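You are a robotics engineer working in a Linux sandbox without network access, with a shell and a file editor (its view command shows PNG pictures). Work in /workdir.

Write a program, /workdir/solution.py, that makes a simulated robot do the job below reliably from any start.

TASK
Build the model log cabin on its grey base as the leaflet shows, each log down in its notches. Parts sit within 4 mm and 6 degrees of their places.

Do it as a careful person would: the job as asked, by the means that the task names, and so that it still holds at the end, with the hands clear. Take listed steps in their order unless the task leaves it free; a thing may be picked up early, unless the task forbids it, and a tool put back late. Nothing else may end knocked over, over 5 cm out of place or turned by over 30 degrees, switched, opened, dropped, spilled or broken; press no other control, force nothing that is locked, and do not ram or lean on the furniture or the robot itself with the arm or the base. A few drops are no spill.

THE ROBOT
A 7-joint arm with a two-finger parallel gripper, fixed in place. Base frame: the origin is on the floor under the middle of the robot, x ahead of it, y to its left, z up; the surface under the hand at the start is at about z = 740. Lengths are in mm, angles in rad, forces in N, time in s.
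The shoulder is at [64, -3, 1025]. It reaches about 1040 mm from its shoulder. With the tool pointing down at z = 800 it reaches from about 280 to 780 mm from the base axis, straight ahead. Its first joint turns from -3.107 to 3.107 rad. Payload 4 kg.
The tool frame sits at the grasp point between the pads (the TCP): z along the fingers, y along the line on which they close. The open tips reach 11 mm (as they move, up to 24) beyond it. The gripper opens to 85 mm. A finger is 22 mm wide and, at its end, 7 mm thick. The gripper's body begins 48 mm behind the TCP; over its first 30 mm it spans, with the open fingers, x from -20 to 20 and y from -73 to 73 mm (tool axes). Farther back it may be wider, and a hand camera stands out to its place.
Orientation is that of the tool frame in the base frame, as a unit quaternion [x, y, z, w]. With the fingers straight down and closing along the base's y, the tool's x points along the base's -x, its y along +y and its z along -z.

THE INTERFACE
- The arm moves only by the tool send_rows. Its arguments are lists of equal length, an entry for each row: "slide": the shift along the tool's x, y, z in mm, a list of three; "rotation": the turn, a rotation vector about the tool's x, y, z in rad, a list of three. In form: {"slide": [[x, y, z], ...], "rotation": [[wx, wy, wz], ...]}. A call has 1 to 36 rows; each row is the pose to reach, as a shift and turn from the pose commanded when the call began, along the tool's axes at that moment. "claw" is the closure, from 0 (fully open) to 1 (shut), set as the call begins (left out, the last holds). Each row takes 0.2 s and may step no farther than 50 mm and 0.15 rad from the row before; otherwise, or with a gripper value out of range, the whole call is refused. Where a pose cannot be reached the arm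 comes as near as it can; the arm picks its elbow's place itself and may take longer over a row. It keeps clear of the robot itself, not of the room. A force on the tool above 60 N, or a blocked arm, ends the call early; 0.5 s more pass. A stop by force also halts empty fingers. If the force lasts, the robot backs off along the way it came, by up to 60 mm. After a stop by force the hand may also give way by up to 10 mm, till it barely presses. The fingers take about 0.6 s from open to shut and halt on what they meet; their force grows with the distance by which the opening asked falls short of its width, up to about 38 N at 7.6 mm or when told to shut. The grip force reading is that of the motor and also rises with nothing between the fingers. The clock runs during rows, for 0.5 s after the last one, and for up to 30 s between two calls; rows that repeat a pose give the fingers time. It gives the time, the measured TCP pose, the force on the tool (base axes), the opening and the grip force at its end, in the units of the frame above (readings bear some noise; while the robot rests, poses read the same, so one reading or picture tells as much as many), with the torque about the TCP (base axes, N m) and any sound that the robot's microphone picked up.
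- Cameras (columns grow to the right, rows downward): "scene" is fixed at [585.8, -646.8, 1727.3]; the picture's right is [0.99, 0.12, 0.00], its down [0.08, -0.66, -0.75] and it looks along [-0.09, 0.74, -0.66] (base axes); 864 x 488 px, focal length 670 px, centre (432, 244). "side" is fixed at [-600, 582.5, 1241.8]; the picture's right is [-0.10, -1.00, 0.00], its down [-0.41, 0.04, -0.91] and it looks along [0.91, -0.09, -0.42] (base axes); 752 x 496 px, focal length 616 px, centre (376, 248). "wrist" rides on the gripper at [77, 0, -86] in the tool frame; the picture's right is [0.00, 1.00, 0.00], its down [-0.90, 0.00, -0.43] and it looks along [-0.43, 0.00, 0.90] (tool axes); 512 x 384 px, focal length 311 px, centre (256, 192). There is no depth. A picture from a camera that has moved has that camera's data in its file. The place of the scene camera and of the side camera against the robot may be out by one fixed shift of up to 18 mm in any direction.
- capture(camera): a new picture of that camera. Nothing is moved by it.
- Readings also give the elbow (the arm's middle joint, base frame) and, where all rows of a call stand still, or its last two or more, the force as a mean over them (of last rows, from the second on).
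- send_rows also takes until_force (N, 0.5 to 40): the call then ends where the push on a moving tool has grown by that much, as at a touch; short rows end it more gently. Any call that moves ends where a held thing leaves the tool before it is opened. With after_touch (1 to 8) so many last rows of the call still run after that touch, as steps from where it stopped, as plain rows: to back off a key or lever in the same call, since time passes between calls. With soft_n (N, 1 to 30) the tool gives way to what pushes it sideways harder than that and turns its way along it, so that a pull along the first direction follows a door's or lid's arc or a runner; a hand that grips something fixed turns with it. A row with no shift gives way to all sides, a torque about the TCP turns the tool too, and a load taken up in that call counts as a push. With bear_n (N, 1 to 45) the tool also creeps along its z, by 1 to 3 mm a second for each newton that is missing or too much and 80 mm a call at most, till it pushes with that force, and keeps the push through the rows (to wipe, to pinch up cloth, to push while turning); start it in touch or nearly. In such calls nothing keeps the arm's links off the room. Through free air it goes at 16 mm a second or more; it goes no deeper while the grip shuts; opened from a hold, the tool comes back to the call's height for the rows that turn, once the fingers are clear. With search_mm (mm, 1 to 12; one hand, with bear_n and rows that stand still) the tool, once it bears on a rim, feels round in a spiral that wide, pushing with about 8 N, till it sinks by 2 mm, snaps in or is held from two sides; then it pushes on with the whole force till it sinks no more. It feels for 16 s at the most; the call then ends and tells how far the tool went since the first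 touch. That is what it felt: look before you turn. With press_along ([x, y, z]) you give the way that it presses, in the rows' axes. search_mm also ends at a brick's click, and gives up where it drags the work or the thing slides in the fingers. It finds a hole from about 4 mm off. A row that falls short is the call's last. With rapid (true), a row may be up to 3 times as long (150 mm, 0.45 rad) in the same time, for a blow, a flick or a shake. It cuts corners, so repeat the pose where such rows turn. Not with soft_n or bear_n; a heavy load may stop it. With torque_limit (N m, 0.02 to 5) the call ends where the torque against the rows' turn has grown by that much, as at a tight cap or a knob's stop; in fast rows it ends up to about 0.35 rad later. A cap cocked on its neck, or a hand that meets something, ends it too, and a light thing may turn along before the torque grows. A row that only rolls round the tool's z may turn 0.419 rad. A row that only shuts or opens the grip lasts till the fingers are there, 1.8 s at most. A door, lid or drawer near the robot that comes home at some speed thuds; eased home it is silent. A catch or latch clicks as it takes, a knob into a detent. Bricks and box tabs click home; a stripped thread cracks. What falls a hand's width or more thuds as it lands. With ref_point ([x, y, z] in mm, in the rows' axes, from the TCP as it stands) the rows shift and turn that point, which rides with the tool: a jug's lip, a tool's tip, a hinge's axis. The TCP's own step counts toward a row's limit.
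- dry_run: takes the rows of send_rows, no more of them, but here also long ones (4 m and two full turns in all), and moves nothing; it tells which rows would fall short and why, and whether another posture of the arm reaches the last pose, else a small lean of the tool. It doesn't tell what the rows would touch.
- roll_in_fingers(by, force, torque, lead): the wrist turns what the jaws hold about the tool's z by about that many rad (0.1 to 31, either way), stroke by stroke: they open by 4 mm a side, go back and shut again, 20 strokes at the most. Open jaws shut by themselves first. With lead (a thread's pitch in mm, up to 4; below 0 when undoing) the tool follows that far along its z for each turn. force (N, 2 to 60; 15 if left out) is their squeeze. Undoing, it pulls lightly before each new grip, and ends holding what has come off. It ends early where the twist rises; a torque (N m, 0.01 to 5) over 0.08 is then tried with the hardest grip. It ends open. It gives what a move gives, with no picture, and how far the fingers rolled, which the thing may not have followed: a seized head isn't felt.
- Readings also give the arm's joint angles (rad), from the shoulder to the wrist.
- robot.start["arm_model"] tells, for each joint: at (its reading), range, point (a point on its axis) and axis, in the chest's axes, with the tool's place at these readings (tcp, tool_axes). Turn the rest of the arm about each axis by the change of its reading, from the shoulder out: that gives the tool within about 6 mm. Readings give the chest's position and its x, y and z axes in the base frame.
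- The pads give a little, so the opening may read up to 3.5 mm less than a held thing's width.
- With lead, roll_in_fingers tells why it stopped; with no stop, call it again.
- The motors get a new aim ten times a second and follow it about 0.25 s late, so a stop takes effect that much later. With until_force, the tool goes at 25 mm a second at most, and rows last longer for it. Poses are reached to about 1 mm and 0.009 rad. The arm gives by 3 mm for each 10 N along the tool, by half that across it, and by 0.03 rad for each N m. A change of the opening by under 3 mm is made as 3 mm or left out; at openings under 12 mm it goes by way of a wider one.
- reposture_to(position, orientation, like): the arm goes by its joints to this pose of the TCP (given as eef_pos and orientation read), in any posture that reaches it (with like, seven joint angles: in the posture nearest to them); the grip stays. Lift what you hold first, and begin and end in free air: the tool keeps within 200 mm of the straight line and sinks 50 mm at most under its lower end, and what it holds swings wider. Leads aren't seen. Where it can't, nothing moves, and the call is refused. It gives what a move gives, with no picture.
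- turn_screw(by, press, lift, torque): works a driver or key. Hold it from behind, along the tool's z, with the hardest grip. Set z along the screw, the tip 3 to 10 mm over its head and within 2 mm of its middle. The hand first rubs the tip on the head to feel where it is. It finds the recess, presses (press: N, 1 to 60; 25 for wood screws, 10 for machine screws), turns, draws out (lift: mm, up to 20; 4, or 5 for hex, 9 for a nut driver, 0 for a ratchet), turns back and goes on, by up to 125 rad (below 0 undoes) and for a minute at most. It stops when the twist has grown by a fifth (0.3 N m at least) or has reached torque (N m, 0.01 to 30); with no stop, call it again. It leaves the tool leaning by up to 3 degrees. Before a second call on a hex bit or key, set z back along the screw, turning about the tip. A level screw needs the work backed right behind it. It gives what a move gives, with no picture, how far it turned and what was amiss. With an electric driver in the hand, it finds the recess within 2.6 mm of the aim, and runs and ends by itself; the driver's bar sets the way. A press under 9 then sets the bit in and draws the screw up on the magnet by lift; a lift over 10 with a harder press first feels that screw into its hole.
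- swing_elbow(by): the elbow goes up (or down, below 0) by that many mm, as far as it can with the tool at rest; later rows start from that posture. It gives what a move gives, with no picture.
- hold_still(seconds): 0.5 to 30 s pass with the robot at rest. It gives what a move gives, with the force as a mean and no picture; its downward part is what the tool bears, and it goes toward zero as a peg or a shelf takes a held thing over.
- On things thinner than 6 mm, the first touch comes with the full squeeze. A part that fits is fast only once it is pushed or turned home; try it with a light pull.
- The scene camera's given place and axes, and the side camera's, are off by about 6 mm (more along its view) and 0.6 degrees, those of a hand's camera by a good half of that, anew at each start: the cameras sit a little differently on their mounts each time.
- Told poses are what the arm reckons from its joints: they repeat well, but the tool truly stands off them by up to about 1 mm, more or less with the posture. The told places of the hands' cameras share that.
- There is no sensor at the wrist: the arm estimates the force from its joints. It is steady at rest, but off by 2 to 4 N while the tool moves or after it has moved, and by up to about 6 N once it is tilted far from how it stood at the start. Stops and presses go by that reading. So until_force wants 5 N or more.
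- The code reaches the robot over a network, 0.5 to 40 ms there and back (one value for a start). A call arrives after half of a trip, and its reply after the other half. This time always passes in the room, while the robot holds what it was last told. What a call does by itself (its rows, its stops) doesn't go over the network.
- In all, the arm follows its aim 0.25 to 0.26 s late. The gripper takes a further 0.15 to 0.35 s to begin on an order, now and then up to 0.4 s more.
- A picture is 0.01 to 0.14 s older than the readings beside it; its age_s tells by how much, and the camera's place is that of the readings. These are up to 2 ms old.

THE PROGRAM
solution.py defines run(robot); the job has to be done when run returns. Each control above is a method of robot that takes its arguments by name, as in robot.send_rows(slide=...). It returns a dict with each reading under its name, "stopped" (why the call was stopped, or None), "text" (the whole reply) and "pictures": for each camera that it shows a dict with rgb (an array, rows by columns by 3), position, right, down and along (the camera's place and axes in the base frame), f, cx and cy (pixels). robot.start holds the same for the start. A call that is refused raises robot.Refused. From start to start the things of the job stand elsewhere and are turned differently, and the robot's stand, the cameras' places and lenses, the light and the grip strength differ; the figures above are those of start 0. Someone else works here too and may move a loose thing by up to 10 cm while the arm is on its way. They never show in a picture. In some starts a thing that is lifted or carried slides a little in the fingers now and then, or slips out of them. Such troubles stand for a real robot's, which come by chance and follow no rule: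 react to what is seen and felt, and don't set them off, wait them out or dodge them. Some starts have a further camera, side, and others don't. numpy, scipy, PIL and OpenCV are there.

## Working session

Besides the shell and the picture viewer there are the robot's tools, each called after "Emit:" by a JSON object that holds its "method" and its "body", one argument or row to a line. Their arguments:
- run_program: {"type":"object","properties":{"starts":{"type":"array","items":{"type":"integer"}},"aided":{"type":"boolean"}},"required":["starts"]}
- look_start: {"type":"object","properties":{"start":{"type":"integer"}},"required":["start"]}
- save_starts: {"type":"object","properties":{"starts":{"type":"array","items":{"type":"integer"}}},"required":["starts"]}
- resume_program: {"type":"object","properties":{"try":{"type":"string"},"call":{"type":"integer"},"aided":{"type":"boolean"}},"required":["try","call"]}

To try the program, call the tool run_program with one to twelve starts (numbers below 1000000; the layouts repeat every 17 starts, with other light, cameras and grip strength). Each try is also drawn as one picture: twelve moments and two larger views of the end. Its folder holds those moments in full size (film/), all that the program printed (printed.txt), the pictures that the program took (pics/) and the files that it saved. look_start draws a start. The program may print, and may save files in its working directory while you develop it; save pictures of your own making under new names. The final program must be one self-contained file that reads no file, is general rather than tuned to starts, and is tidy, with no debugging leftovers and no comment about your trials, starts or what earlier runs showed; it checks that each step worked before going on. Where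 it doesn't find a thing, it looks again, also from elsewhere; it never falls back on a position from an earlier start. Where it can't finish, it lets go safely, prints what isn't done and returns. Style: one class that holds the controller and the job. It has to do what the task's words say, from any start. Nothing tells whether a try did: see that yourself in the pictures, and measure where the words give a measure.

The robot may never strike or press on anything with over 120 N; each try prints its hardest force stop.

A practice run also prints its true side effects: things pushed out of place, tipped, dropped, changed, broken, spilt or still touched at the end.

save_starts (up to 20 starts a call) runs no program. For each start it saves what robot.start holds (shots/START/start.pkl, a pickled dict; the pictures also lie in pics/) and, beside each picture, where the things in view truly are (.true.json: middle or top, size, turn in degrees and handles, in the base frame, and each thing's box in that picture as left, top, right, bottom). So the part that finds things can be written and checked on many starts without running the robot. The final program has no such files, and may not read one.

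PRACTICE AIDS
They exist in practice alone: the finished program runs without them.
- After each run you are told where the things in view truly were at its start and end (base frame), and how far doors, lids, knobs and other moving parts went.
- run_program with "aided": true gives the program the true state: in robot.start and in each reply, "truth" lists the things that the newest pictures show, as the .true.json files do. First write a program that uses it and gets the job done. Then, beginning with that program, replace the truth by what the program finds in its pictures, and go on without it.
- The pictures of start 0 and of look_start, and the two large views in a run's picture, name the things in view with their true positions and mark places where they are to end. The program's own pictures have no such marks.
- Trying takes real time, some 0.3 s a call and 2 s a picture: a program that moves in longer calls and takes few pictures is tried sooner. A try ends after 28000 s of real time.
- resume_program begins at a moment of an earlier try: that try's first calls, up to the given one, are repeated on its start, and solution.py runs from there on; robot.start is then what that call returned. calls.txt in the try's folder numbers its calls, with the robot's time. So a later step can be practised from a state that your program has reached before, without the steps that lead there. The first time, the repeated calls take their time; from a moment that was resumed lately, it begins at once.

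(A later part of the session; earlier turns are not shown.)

View /workdir/tmp/a.png

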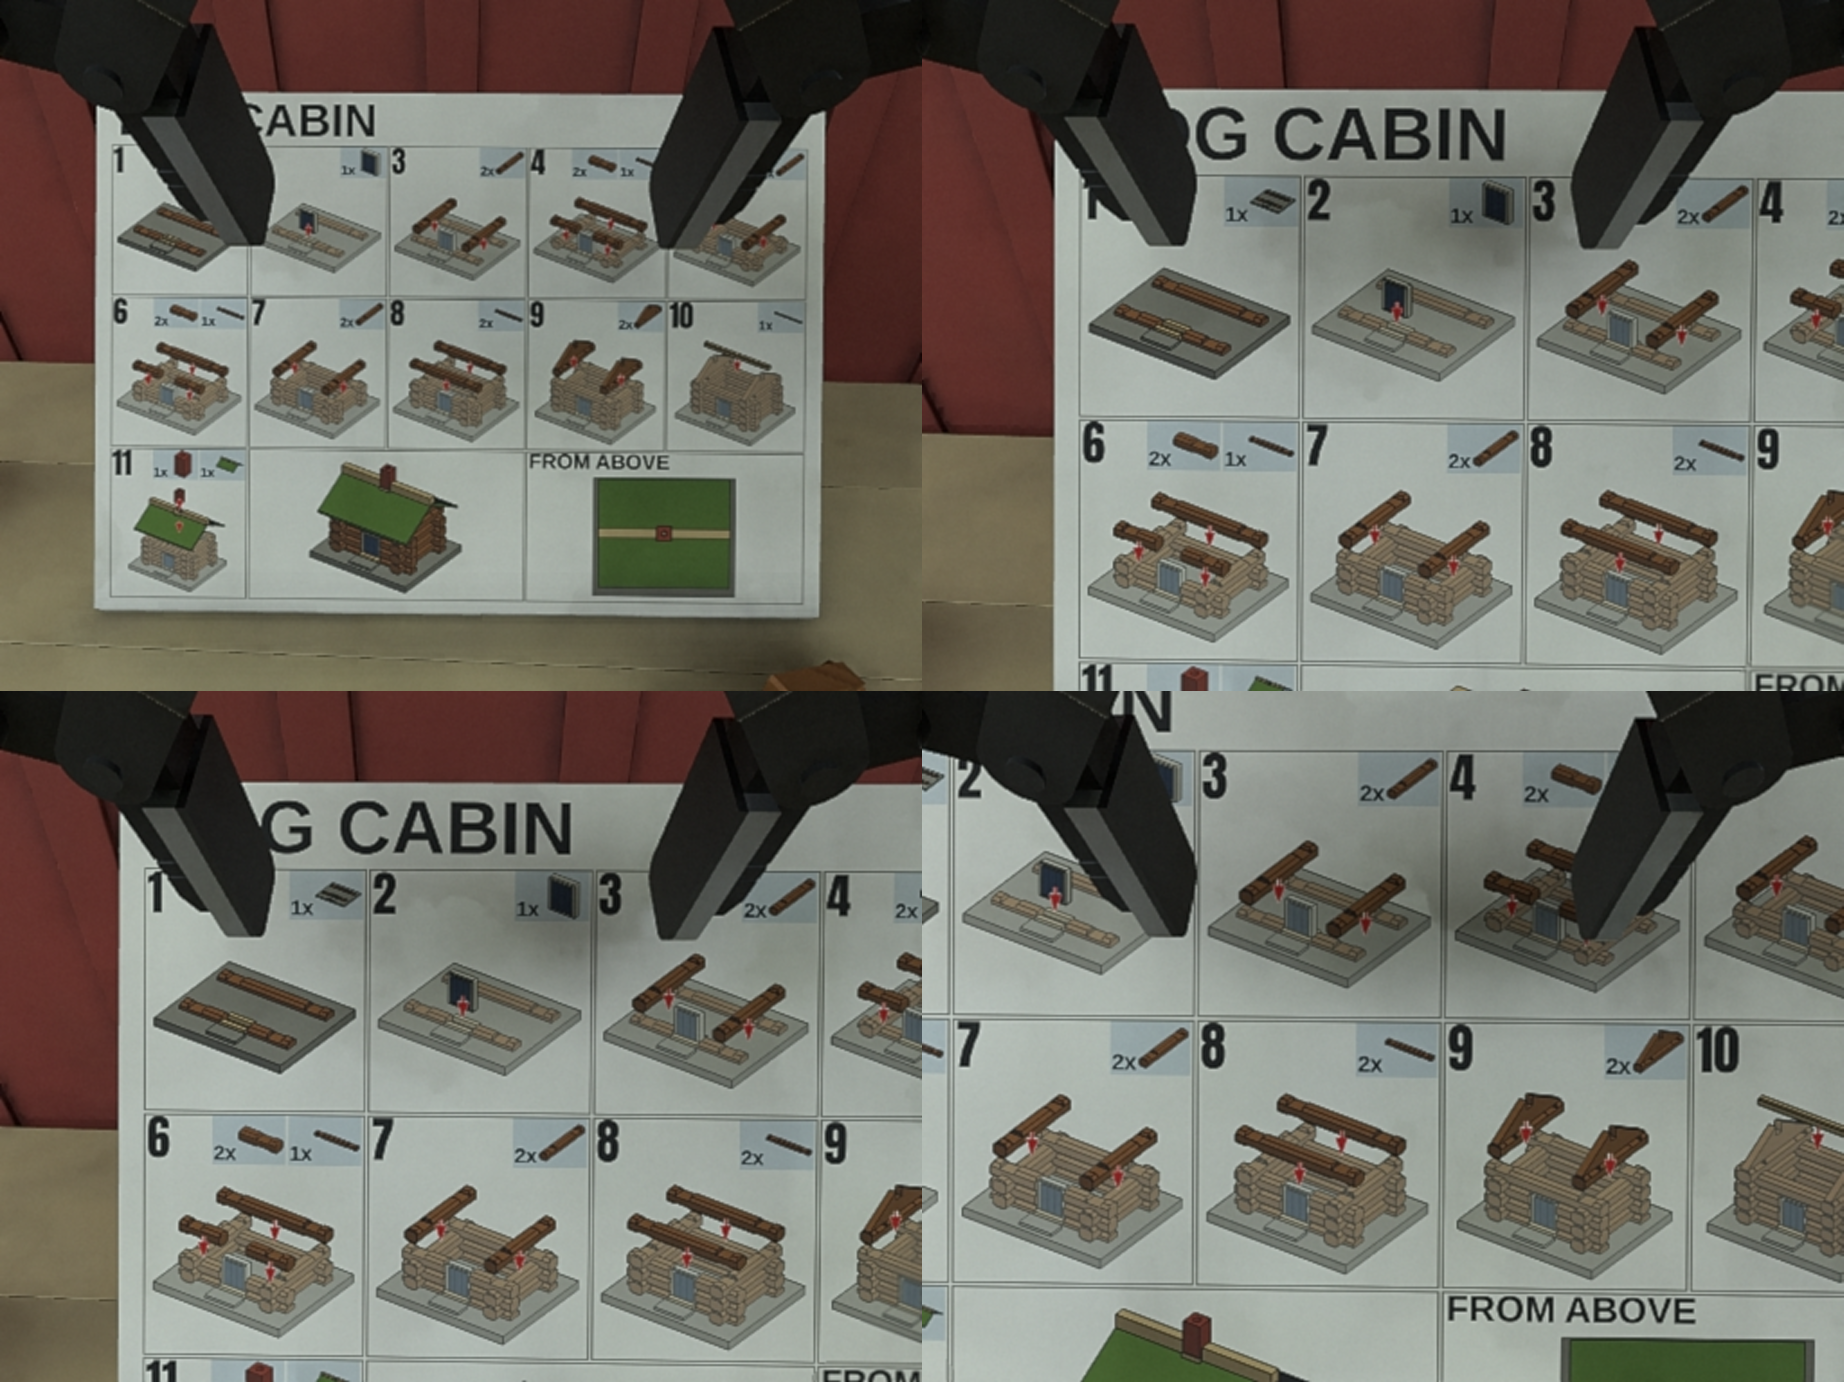

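View /workdir/tmp/b.png

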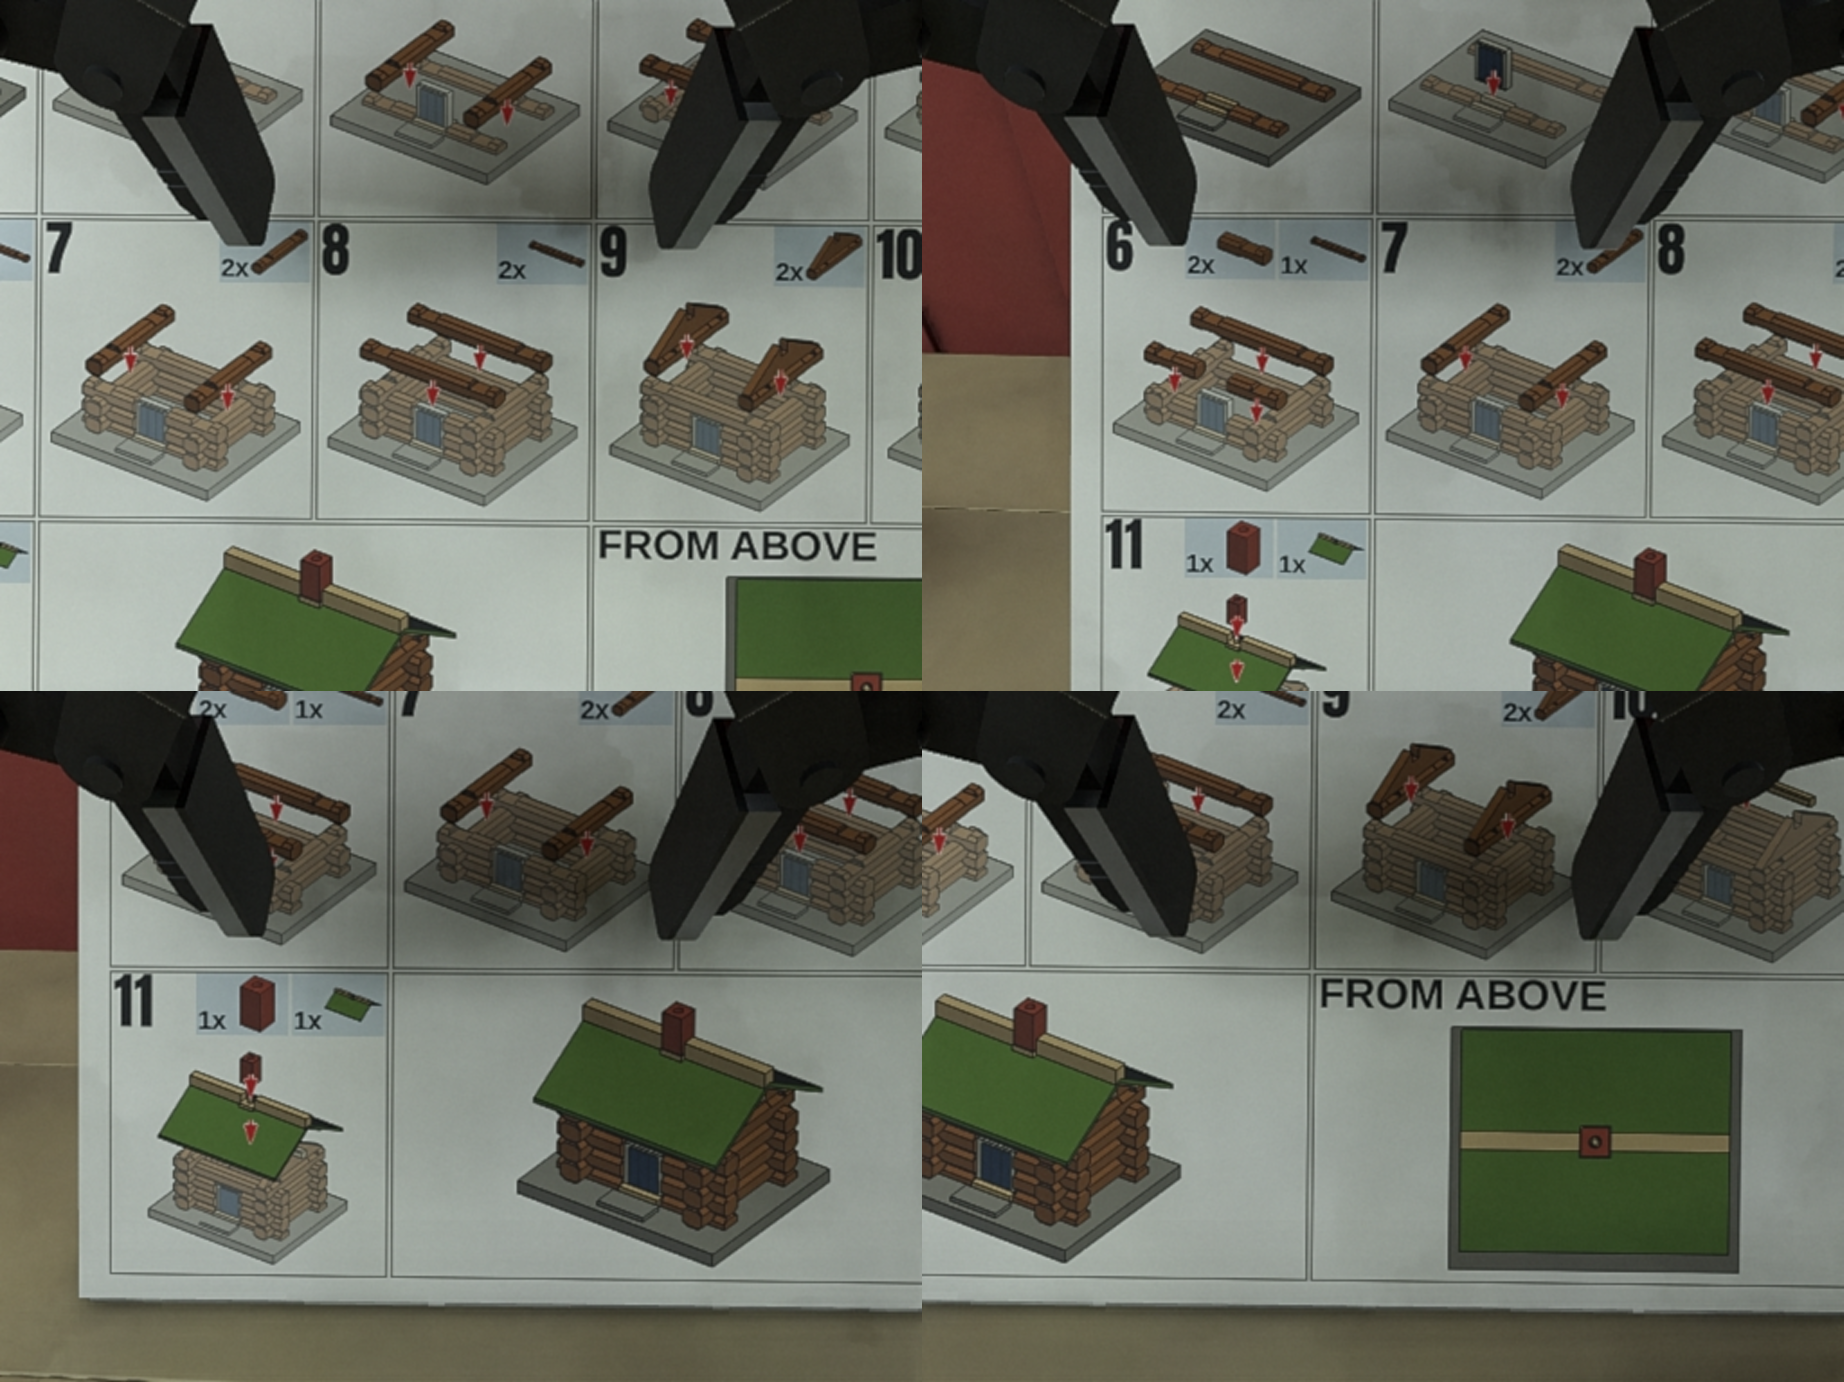

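View /workdir/tmp/c.png

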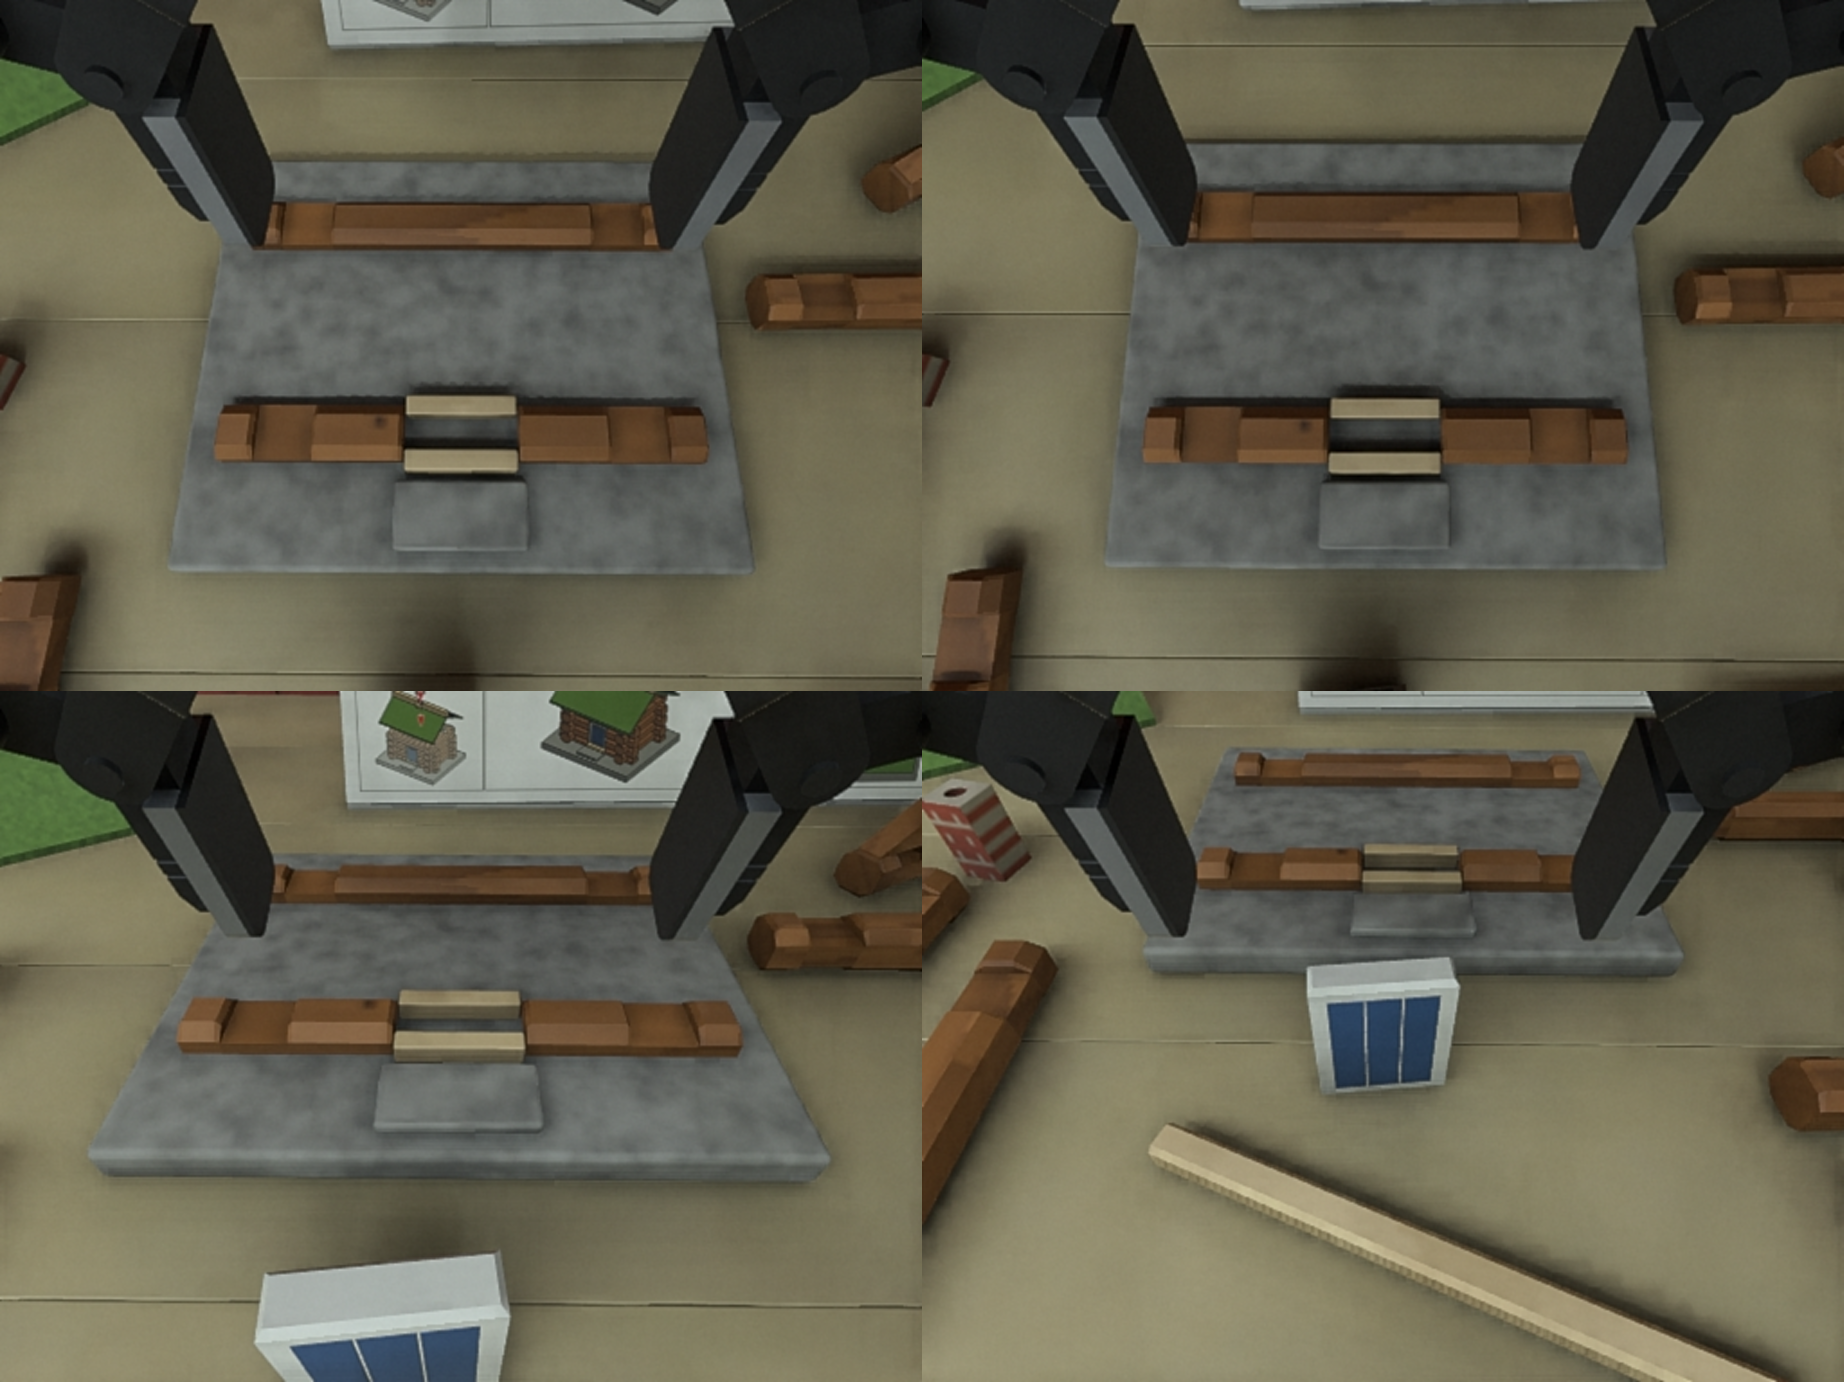

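View /workdir/tmp/d.png

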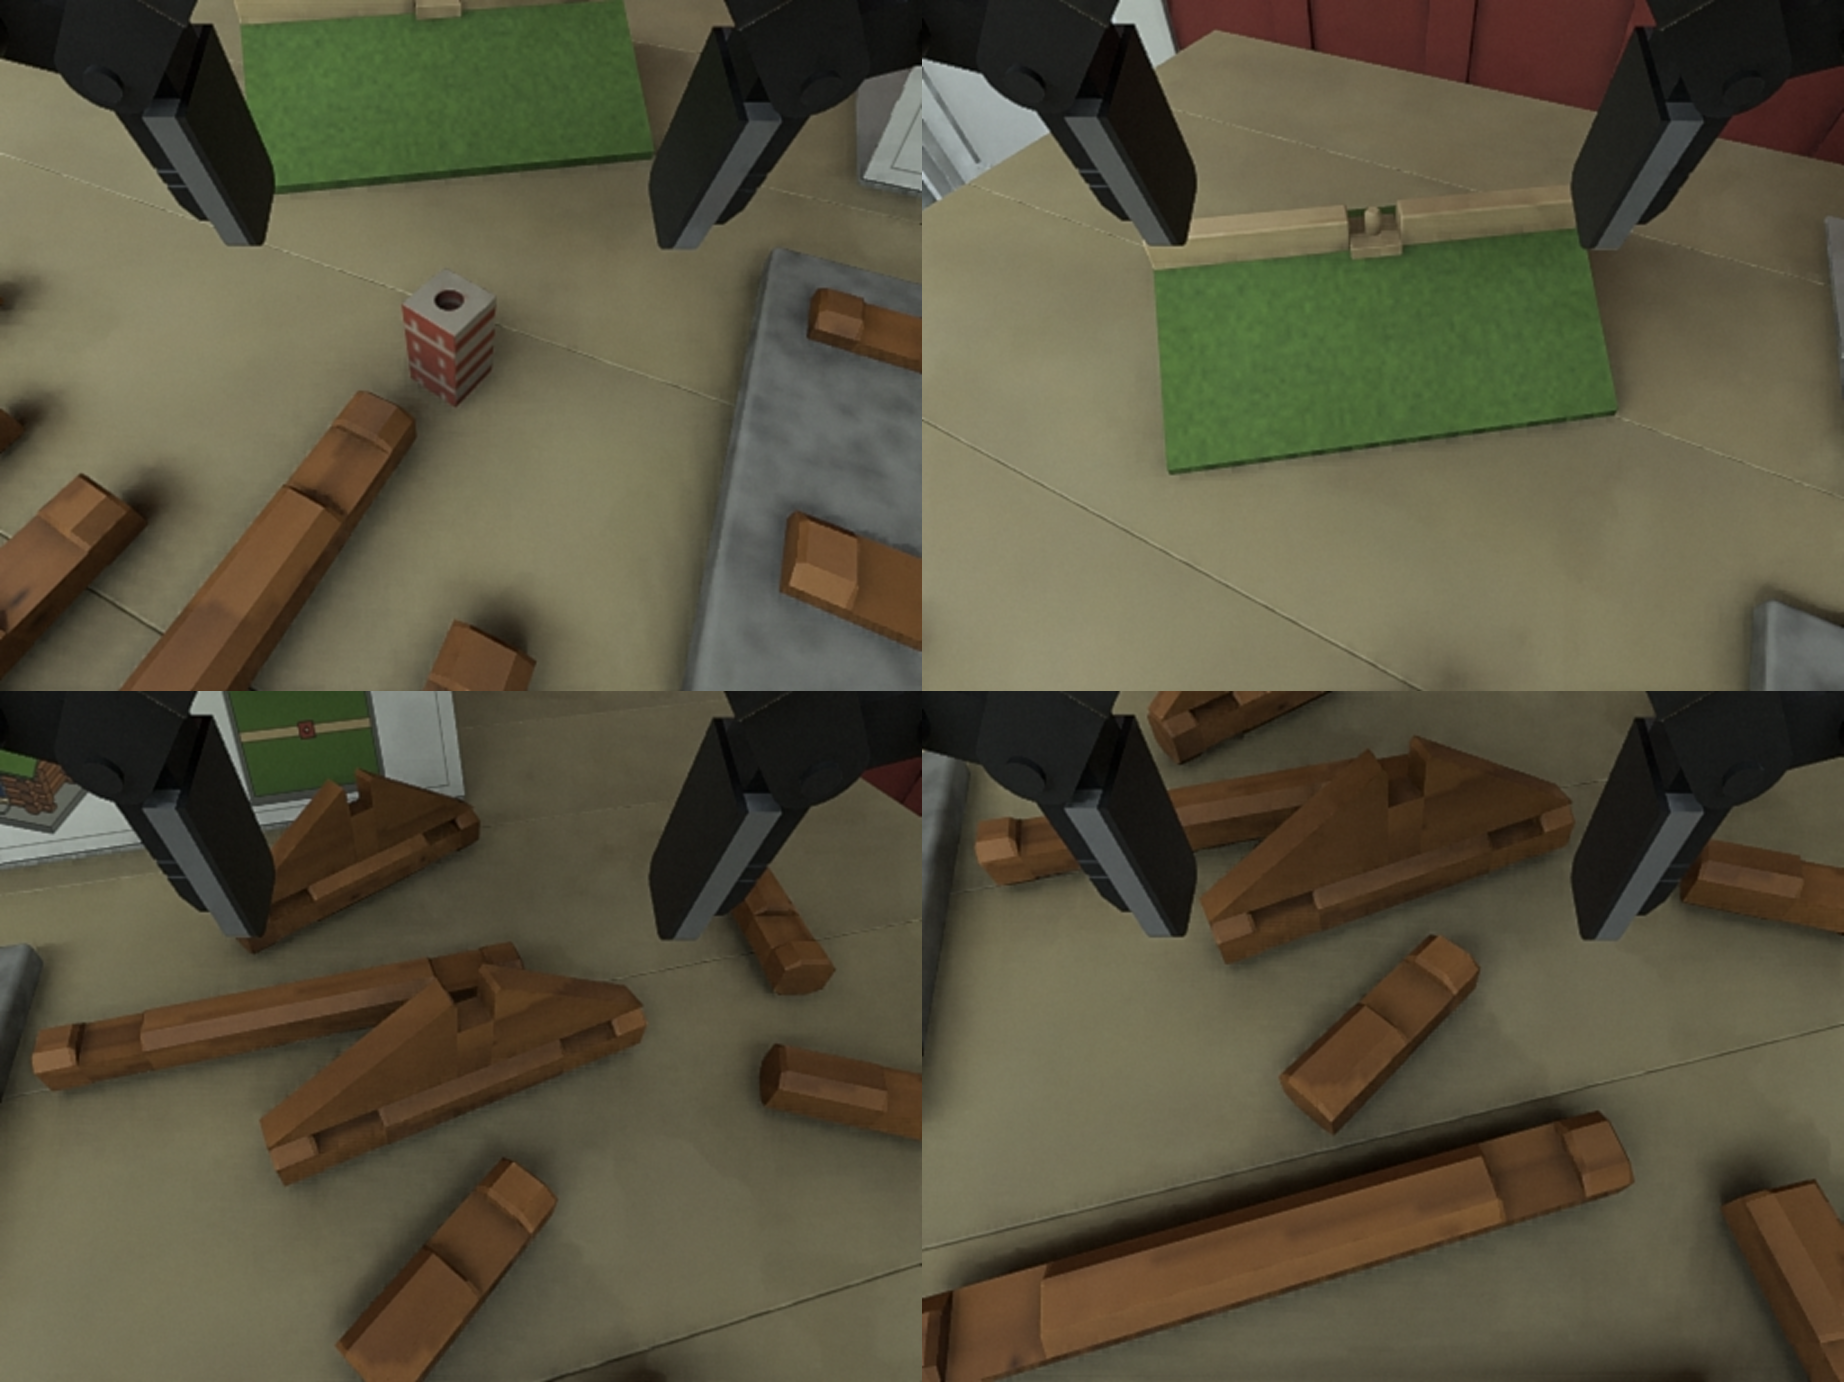

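```bash
cd /workdir; python3 - <<'E'
import pickle,numpy as np,json
d=pickle.load(open('shots/1/start.pkl','rb'))
def ray(c,u,v):
    r=c['along']+c['right']*(u-c['cx'])/c['f']+c['down']*(v-c['cy'])/c['f']; return c['position'],r/np.linalg.norm(r)
def hit(c,u,v,z):
    o,r=ray(c,u,v); return o+r*(z-o[2])/r[2]
s=d['pictures']['scene']
print('base',hit(s,464,214,754))
print('roof',hit(s,381,149,810),hit(s,440,122,810))
print('chim',hit(s,428,268,760))
print('gab',hit(s,543,254,750),hit(s,599,288,750),hit(s,545,281,750),hit(s,577,335,750))
print('beam',hit(s,373,249,750),hit(s,430,301,750))
print('leaf',hit(s,519,166,740),hit(s,620,292,740))
for x in json.load(open('shots/1/pics/000_scene.true.json'))['things']: print(x['name'],x['centre'],x['yaw'])
# gaps and needed roll
def seg(x):
    a=np.radians(x['yaw']);u=np.array([np.cos(a),np.sin(a)]);return np.array(x['centre'][:2])+np.linspace(-.5,.5,60)[:,None]*(x['size'][0]-22)*u,u
for i in range(17):
    th={}
    for c in ('scene','side','wrist'):
        for x in json.load(open(f'/workdir/shots/{i}/pics/000_{c}.true.json'))['things']: th[(x['name'],tuple(x['centre']))]=x
    L=[x for x in th.values() if 'log' in x['name']]
    g=min(np.linalg.norm(seg(a)[0][:,None]-seg(b)[0],axis=2).min() for a in L for b in L if a is not b)-22
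    out=[]
    for x in L:
        p=np.array(x['centre'][:2])-[60,0];u=seg(x)[1]
        if np.linalg.norm(p)>725: out.append((x['name'][:2],int(abs(p@u)),int(abs(u[0]*p[1]-u[1]*p[0]))))
    print(i,round(g),out)
E
```

```text
base [477.82792343 352.43648266 754.        ]
roof [259.5579754  480.52753885 810.        ] [388.94391191 592.82873961 810.        ]
chim [416.10600017 185.05243612 760.        ]
gab [666.73725077 264.99747174 750.        ] [791.00607105 190.58653851 750.        ] [673.94384515 192.74653114 750.        ] [744.70970514  67.85053138 750.        ]
beam [284.23318812 226.25025527 750.        ] [431.35638294 107.64567217 750.        ]
leaf [597.30329998 536.43149379 740.        ] [838.40125832 193.11790669 740.        ]
cabin base [492.0, 355.0, 752.0] -39.0
cabin door [368.0, 245.0, 767.0] -73.0
cross log [216.0, 674.0, 751.0] 146.0
cross log [230.0, 354.0, 751.0] 67.0
long log [544.0, -34.0, 751.0] -52.0
short log [811.0, -115.0, 751.0] -153.0
short log [660.0, -115.0, 751.0] -159.0
cross log [176.0, 417.0, 751.0] 51.0
cross log [31.0, 640.0, 751.0] 176.0
long log [546.0, 51.0, 751.0] -45.0
short log [767.0, -38.0, 751.0] 53.0
short log [881.0, 6.0, 751.0] -13.0
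cross log [127.0, 534.0, 751.0] 49.0
cross log [62.0, 543.0, 751.0] 45.0
long log [595.0, 87.0, 751.0] -43.0
long log [611.0, 134.0, 751.0] -43.0
0 22 [('sh', 723, 202), ('cr', 762, 307)]
1 23 [('sh', 616, 443), ('sh', 798, 190)]
2 16 [('sh', 739, 88), ('sh', 358, 637)]
3 23 [('sh', 275, 672), ('sh', 420, 605), ('cr', 707, 303)]
4 33 [('cr', 571, 572), ('sh', 226, 710), ('cr', 560, 581)]
5 17 [('sh', 414, 712), ('cr', 424, 640)]
6 19 [('sh', 806, 62), ('sh', 705, 228), ('lo', 259, 734)]
7 20 [('sh', 769, 145), ('sh', 669, 410), ('sh', 669, 302)]
8 20 [('cr', 163, 746), ('cr', 683, 287)]
9 17 [('cr', 391, 626), ('sh', 551, 505), ('sh', 788, 267)]
10 19 [('sh', 35, 771)]
11 18 [('sh', 318, 701), ('cr', 660, 379)]
12 23 [('sh', 710, 353)]
13 17 [('sh', 569, 616), ('sh', 731, 37)]
14 20 [('cr', 38, 760)]
15 22 [('lo', 723, 257)]
16 17 [('lo', 224, 781), ('cr', 293, 804), ('lo', 750, 276)]
```

```bash
cd /workdir; cat > dev/x0.py <<'E'
import numpy as np, pickle, time
from scipy.spatial.transform import Rotation as Rot
CAM=np.array([77.,0,-86]); CA=np.array([-0.4308,0,0.9024]); CR=np.array([0,1.,0]); CD=np.cross(CA,CR)
DOWN=np.diag([1.,-1,-1]); S=np.array([60.,0,1025])
def rz(a): return Rot.from_rotvec([0,0,a]).as_matrix()
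def wrap(a): return (a+np.pi)%(2*np.pi)-np.pi
def split(p,R):
    th=np.arctan2(p[1],p[0]-60); z=R[:,2]; ax=np.cross([0,0,-1],z); n=np.linalg.norm(ax)
    lean=ax/max(n,1e-9)*np.arctan2(n,-z[2]); x=Rot.from_rotvec(-lean).apply(R[:,0])
    return np.r_[np.hypot(p[0]-60,p[1]),th,p[2],wrap(np.arctan2(x[1],x[0])-th),(rz(-th)@lean)[:2]]
def join(c):
    return np.array([60+c[0]*np.cos(c[1]),c[0]*np.sin(c[1]),c[2]]), rz(c[1])@Rot.from_rotvec([c[4],c[5],0]).as_matrix()@rz(c[3])@DOWN
class X:
    def __init__(s,r): s.r=r; s.o=r.start; s.shots=[]
    def pose(s): return np.array(s.o['eef_pos']),Rot.from_quat(s.o['orientation']).as_matrix()
    def rows(s,P,**k):
        p0,R0=s.pose()
        s.o=s.r.send_rows(slide=[(R0.T@(p-p0)).tolist() for p,R in P],rotation=[Rot.from_matrix(R0.T@R).as_rotvec().tolist() for p,R in P],**k)
    def move(s,p,R,tag='',**k):
        a=split(*s.pose()); b=split(p,R); d=b-a
        n=int(max(1,np.ceil(np.linalg.norm([d[0],d[1]*max(a[0],b[0]),d[2]])/40),np.ceil((abs(d[1]+d[3])+np.linalg.norm(d[4:])+abs(d[1])*.6)/0.13)))
        P=[join(a+d*(i+1)/n) for i in range(n)]
        while P:
            s.rows(P[:18]+[P[:18][-1]],**k); P=P[18:]
        p1,R1=s.pose()
        print(tag,'err',(p1-p).round(2),np.degrees(Rot.from_matrix(R1@R.T).as_rotvec()).round(2),s.o['stopped'],s.o['joint angles'],round(np.linalg.norm(p1-309.5*R1[:,2]-S)),s.o['ft_force'])
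    def snap(s,name,cam='wrist'):
        o=s.r.capture(camera=cam)
        s.shots.append((name,o['pictures'][cam],s.o['eef_pos'],s.o['orientation'],s.o['opening']))
    def look(s,name,tgt,yaw,el,dist,azi=None,**k):
        # camera at elevation el, looking along azimuth azi; the tool's x has about the azimuth yaw
        azi=yaw+180 if azi is None else azi
        az,el,yaw=np.radians([azi,el,yaw])
        a=np.array([np.cos(az)*np.cos(el),np.sin(az)*np.cos(el),-np.sin(el)])
        r=np.array([np.sin(yaw),-np.cos(yaw),0]); r-=a*(a@r); r/=np.linalg.norm(r); d=np.cross(a,r)
        R=np.column_stack([r,d,a])@np.column_stack([CR,CD,CA]).T
        p=np.array(tgt)-dist*a-R@CAM
        if s.pose()[0][2]<900 and np.linalg.norm(p-s.pose()[0])>30:
            p0,R0=s.pose(); s.move(np.r_[p0[:2],900],R0); s.move(np.r_[p[:2],max(900,p[2])],R)
        s.move(p,R,name,**k); s.snap(name)
E
cat > dev/e1.py <<'E'
def run(robot):
    x=X(robot)
    B=[492,355,760]
    for yaw in (-85,-39,5,51,100,141):
        x.look('base',B,yaw,70,250)
    x.look('base',B,51,90,250); x.look('base',B,51,90,170)
    x.look('basec',[459,315,760],51,88,150);x.look('basec',[459,315,760],-39,55,150)
    for yaw in (-73,17,107): x.look('door',[368,245,770],yaw,45,170)
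    for yaw in (-60,30,120): x.look('chim',[430,188,765],yaw,50,160)
    x.look('chim',[430,188,765],30,88,160)
    for yaw in (-38,52): x.look('beam',[372,170,745],yaw,60,200)
    x.look('beam',[440,115,745],-38,45,150)
    for yaw in (-48,42,132): x.look('roof',[338,540,790],yaw,55,260)
    x.look('roofp',[338,540,810],42,88,160);x.look('roofp',[338,540,810],132,45,150);x.look('roofp',[338,540,810],-48,45,150)
    x.look('roofu',[262,474,780],-128,25,190)
    for yaw in (-60,-150,100): x.look('gab',[722,133,775],yaw,50,180)
    x.look('gab',[722,133,775],-60,85,190)
    x.look('short',[670,-115,751],-70,60,150);x.look('short',[670,-115,751],20,85,150)
    x.look('long',[544,-34,751],38,85,200);x.look('long',[544,-34,751],-52,60,200)
    x.look('cross',[230,354,751],67,70,200);x.look('cross',[230,354,751],157,70,170)
    p=np.array([400,300,950.])
    for yaw in (0,45,90,135):
        x.move(p,rz(np.radians(yaw))@DOWN,claw=0.6); x.snap('hand','side'); x.snap('hand','scene')
    for c in (0,.2,.4,.5,.6,.65,.7,.75,.8,.85,.9,1):
        x.move(p,rz(2.3)@DOWN,claw=c); x.move(p,rz(2.3)@DOWN); print(c,x.o['opening'],x.o['gripper_force']); x.snap('fing')
    for i in range(8):
        p=p+np.random.randn(3)*8
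        for j in range(3): x.move(p,rz(2.3)@DOWN,'fine%d'%j)
    pickle.dump(x.shots,open('shots.pkl','wb'))
E
cat dev/x0.py dev/e1.py > solution.py
```

```text
(no output)
```

Emit:
{"method": "run_program", "body": {
  "starts": [1]
}}

```text
start 1: the program ran to its end; ended at 265 s after 195 calls; force stops 0; side effects: none; picture: runs/003_start1/film.png
truly, at the start (base frame, mm): cabin base middle [492.0, 355.0, 752.0], turned -39.0 degrees; cabin door middle [368.0, 245.0, 767.0], turned -73.0 degrees; cross log middle [216.0, 674.0, 751.0], turned 146.0 degrees; cross log middle [230.0, 354.0, 751.0], turned 67.0 degrees; long log middle [544.0, -34.0, 751.0], turned -52.0 degrees; short log middle [811.0, -115.0, 751.0], turned -153.0 degrees; short log middle [660.0, -115.0, 751.0], turned -159.0 degrees; cross log middle [176.0, 417.0, 751.0], turned 51.0 degrees; cross log middle [31.0, 640.0, 751.0], turned 176.0 degrees; long log middle [546.0, 51.0, 751.0], turned -45.0 degrees; short log middle [767.0, -38.0, 751.0], turned 53.0 degrees; short log middle [881.0, 6.0, 751.0], turned -13.0 degrees; cross log middle [127.0, 534.0, 751.0], turned 49.0 degrees; cross log middle [62.0, 543.0, 751.0], turned 45.0 degrees; long log middle [595.0, 87.0, 751.0], turned -43.0 degrees; long log middle [611.0, 134.0, 751.0], turned -43.0 degrees
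truly, at the end (base frame, mm): cabin base middle [492.0, 355.0, 752.0], turned -39.0 degrees; cabin door middle [368.0, 245.0, 767.0], turned -73.0 degrees; cross log middle [216.0, 674.0, 751.0], turned 146.0 degrees; cross log middle [230.0, 354.0, 751.0], turned 67.0 degrees; long log middle [544.0, -34.0, 751.0], turned -52.0 degrees; short log middle [811.0, -115.0, 751.0], turned -153.0 degrees; short log middle [660.0, -115.0, 751.0], turned -159.0 degrees; cross log middle [176.0, 417.0, 751.0], turned 51.0 degrees; cross log middle [31.0, 640.0, 751.0], turned 176.0 degrees; long log middle [546.0, 51.0, 751.0], turned -45.0 degrees; short log middle [767.0, -38.0, 751.0], turned 53.0 degrees; short log middle [881.0, 6.0, 751.0], turned -13.0 degrees; cross log middle [127.0, 534.0, 751.0], turned 49.0 degrees; cross log middle [62.0, 543.0, 751.0], turned 45.0 degrees; long log middle [595.0, 87.0, 751.0], turned -43.0 degrees; long log middle [611.0, 134.0, 751.0], turned -43.0 degrees
32  0.    0.15] [-0.1   0.05  0.06] None [0.379, 0.485, -0.524, 1.59, 0.26, 1.138, 1.339] 517 [-0.7, -0.4, 0.6]
fine2 err [-0.22 -0.1   0.05] [ 0.41  0.07 -0.45] None [0.372, 0.483, -0.525, 1.595, 0.251, 1.129, 1.339] 515 [-0.5, 0.2, 0.2]
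fine0 err [ 0.01 -0.13  0.02] [-0.16  0.2   0.06] None [0.387, 0.492, -0.522, 1.599, 0.264, 1.124, 1.328] 515 [-0.3, 1.0, 1.3]
fine1 err [ 0.01 -0.33  0.32] [-0.04 -0.36  0.06] None [0.389, 0.487, -0.52, 1.606, 0.269, 1.115, 1.323] 513 [0.3, 1.2, 0.7]
fine2 err [ 0.01  0.37 -0.68] [-0.1   0.05  0.06] None [0.389, 0.494, -0.522, 1.599, 0.265, 1.122, 1.326] 514 [0.5, 1.1, 0.9]
fine0 err [ 0.1  -0.39  0.7 ] [-0.1   0.05  0.06] None [0.367, 0.489, -0.52, 1.648, 0.267, 1.079, 1.337] 502 [1.0, 0.1, 1.6]
fine1 err [ 0.1   0.51 -0.6 ] [0.35 0.22 0.06] None [0.361, 0.49, -0.522, 1.651, 0.264, 1.068, 1.34] 501 [0.8, -0.1, 1.6]
fine2 err [-0.   -0.29  0.5 ] [-0.04 -0.36  0.06] None [0.37, 0.485, -0.518, 1.655, 0.272, 1.07, 1.332] 500 [0.8, 0.2, 1.3]
fine0 err [ 0.18 -0.15 -0.13] [-0.06  0.15  0.06] None [0.361, 0.476, -0.522, 1.679, 0.265, 1.058, 1.333] 493 [1.0, 0.6, 0.6]
fine1 err [ 0.28 -0.05 -0.23] [-0.06  0.15  0.06] None [0.361, 0.478, -0.522, 1.679, 0.265, 1.059, 1.333] 493 [1.1, 0.6, 0.6]
fine2 err [-0.52  0.65  0.47] [-0.04 -0.36 -0.45] None [0.367, 0.471, -0.518, 1.686, 0.269, 1.051, 1.319] 491 [0.8, 0.7, 0.2]
fine0 err [-0.13 -0.66  0.1 ] [-0.16  0.2   0.06] None [0.384, 0.485, -0.52, 1.691, 0.271, 1.042, 1.307] 491 [0.9, -1.1, 1.3]
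fine1 err [-0.33  0.34  0.1 ] [0.35 0.22 0.06] None [0.377, 0.483, -0.524, 1.695, 0.265, 1.033, 1.312] 489 [1.1, -0.8, 1.3]
fine2 err [ 0.47  0.24 -0.2 ] [-0.08 -0.47  0.06] None [0.387, 0.482, -0.518, 1.696, 0.278, 1.033, 1.302] 489 [0.1, 0.0, 1.2]
fine0 err [-0.23 -0.56 -0.12] [-0.1   0.05  0.06] None [0.384, 0.475, -0.525, 1.681, 0.265, 1.059, 1.309] 493 [0.2, 0.4, 1.2]
fine1 err [ 0.37  0.34 -0.52] [-0.16  0.2   0.06] None [0.386, 0.478, -0.524, 1.677, 0.267, 1.061, 1.309] 495 [-0.6, 0.1, 1.3]
fine2 err [ 0.07 -0.06  0.78] [0.35 0.22 0.06] None [0.375, 0.473, -0.529, 1.681, 0.258, 1.056, 1.316] 493 [-0.4, -0.6, 1.4]
fine0 err [ 0.14  0.06 -0.1 ] [-0.04 -0.36  0.06] None [0.405, 0.483, -0.522, 1.649, 0.272, 1.077, 1.293] 501 [-0.7, -0.5, 0.8]
fine1 err [ 0.34 -0.04 -0.2 ] [-0.1   0.05 -0.45] None [0.403, 0.489, -0.522, 1.642, 0.267, 1.086, 1.292] 503 [0.1, 0.0, 0.8]
fine2 err [-0.86 -0.14  0.1 ] [-0.16  0.2   0.06] None [0.403, 0.487, -0.525, 1.644, 0.269, 1.086, 1.297] 503 [0.4, 0.1, 0.8]
```

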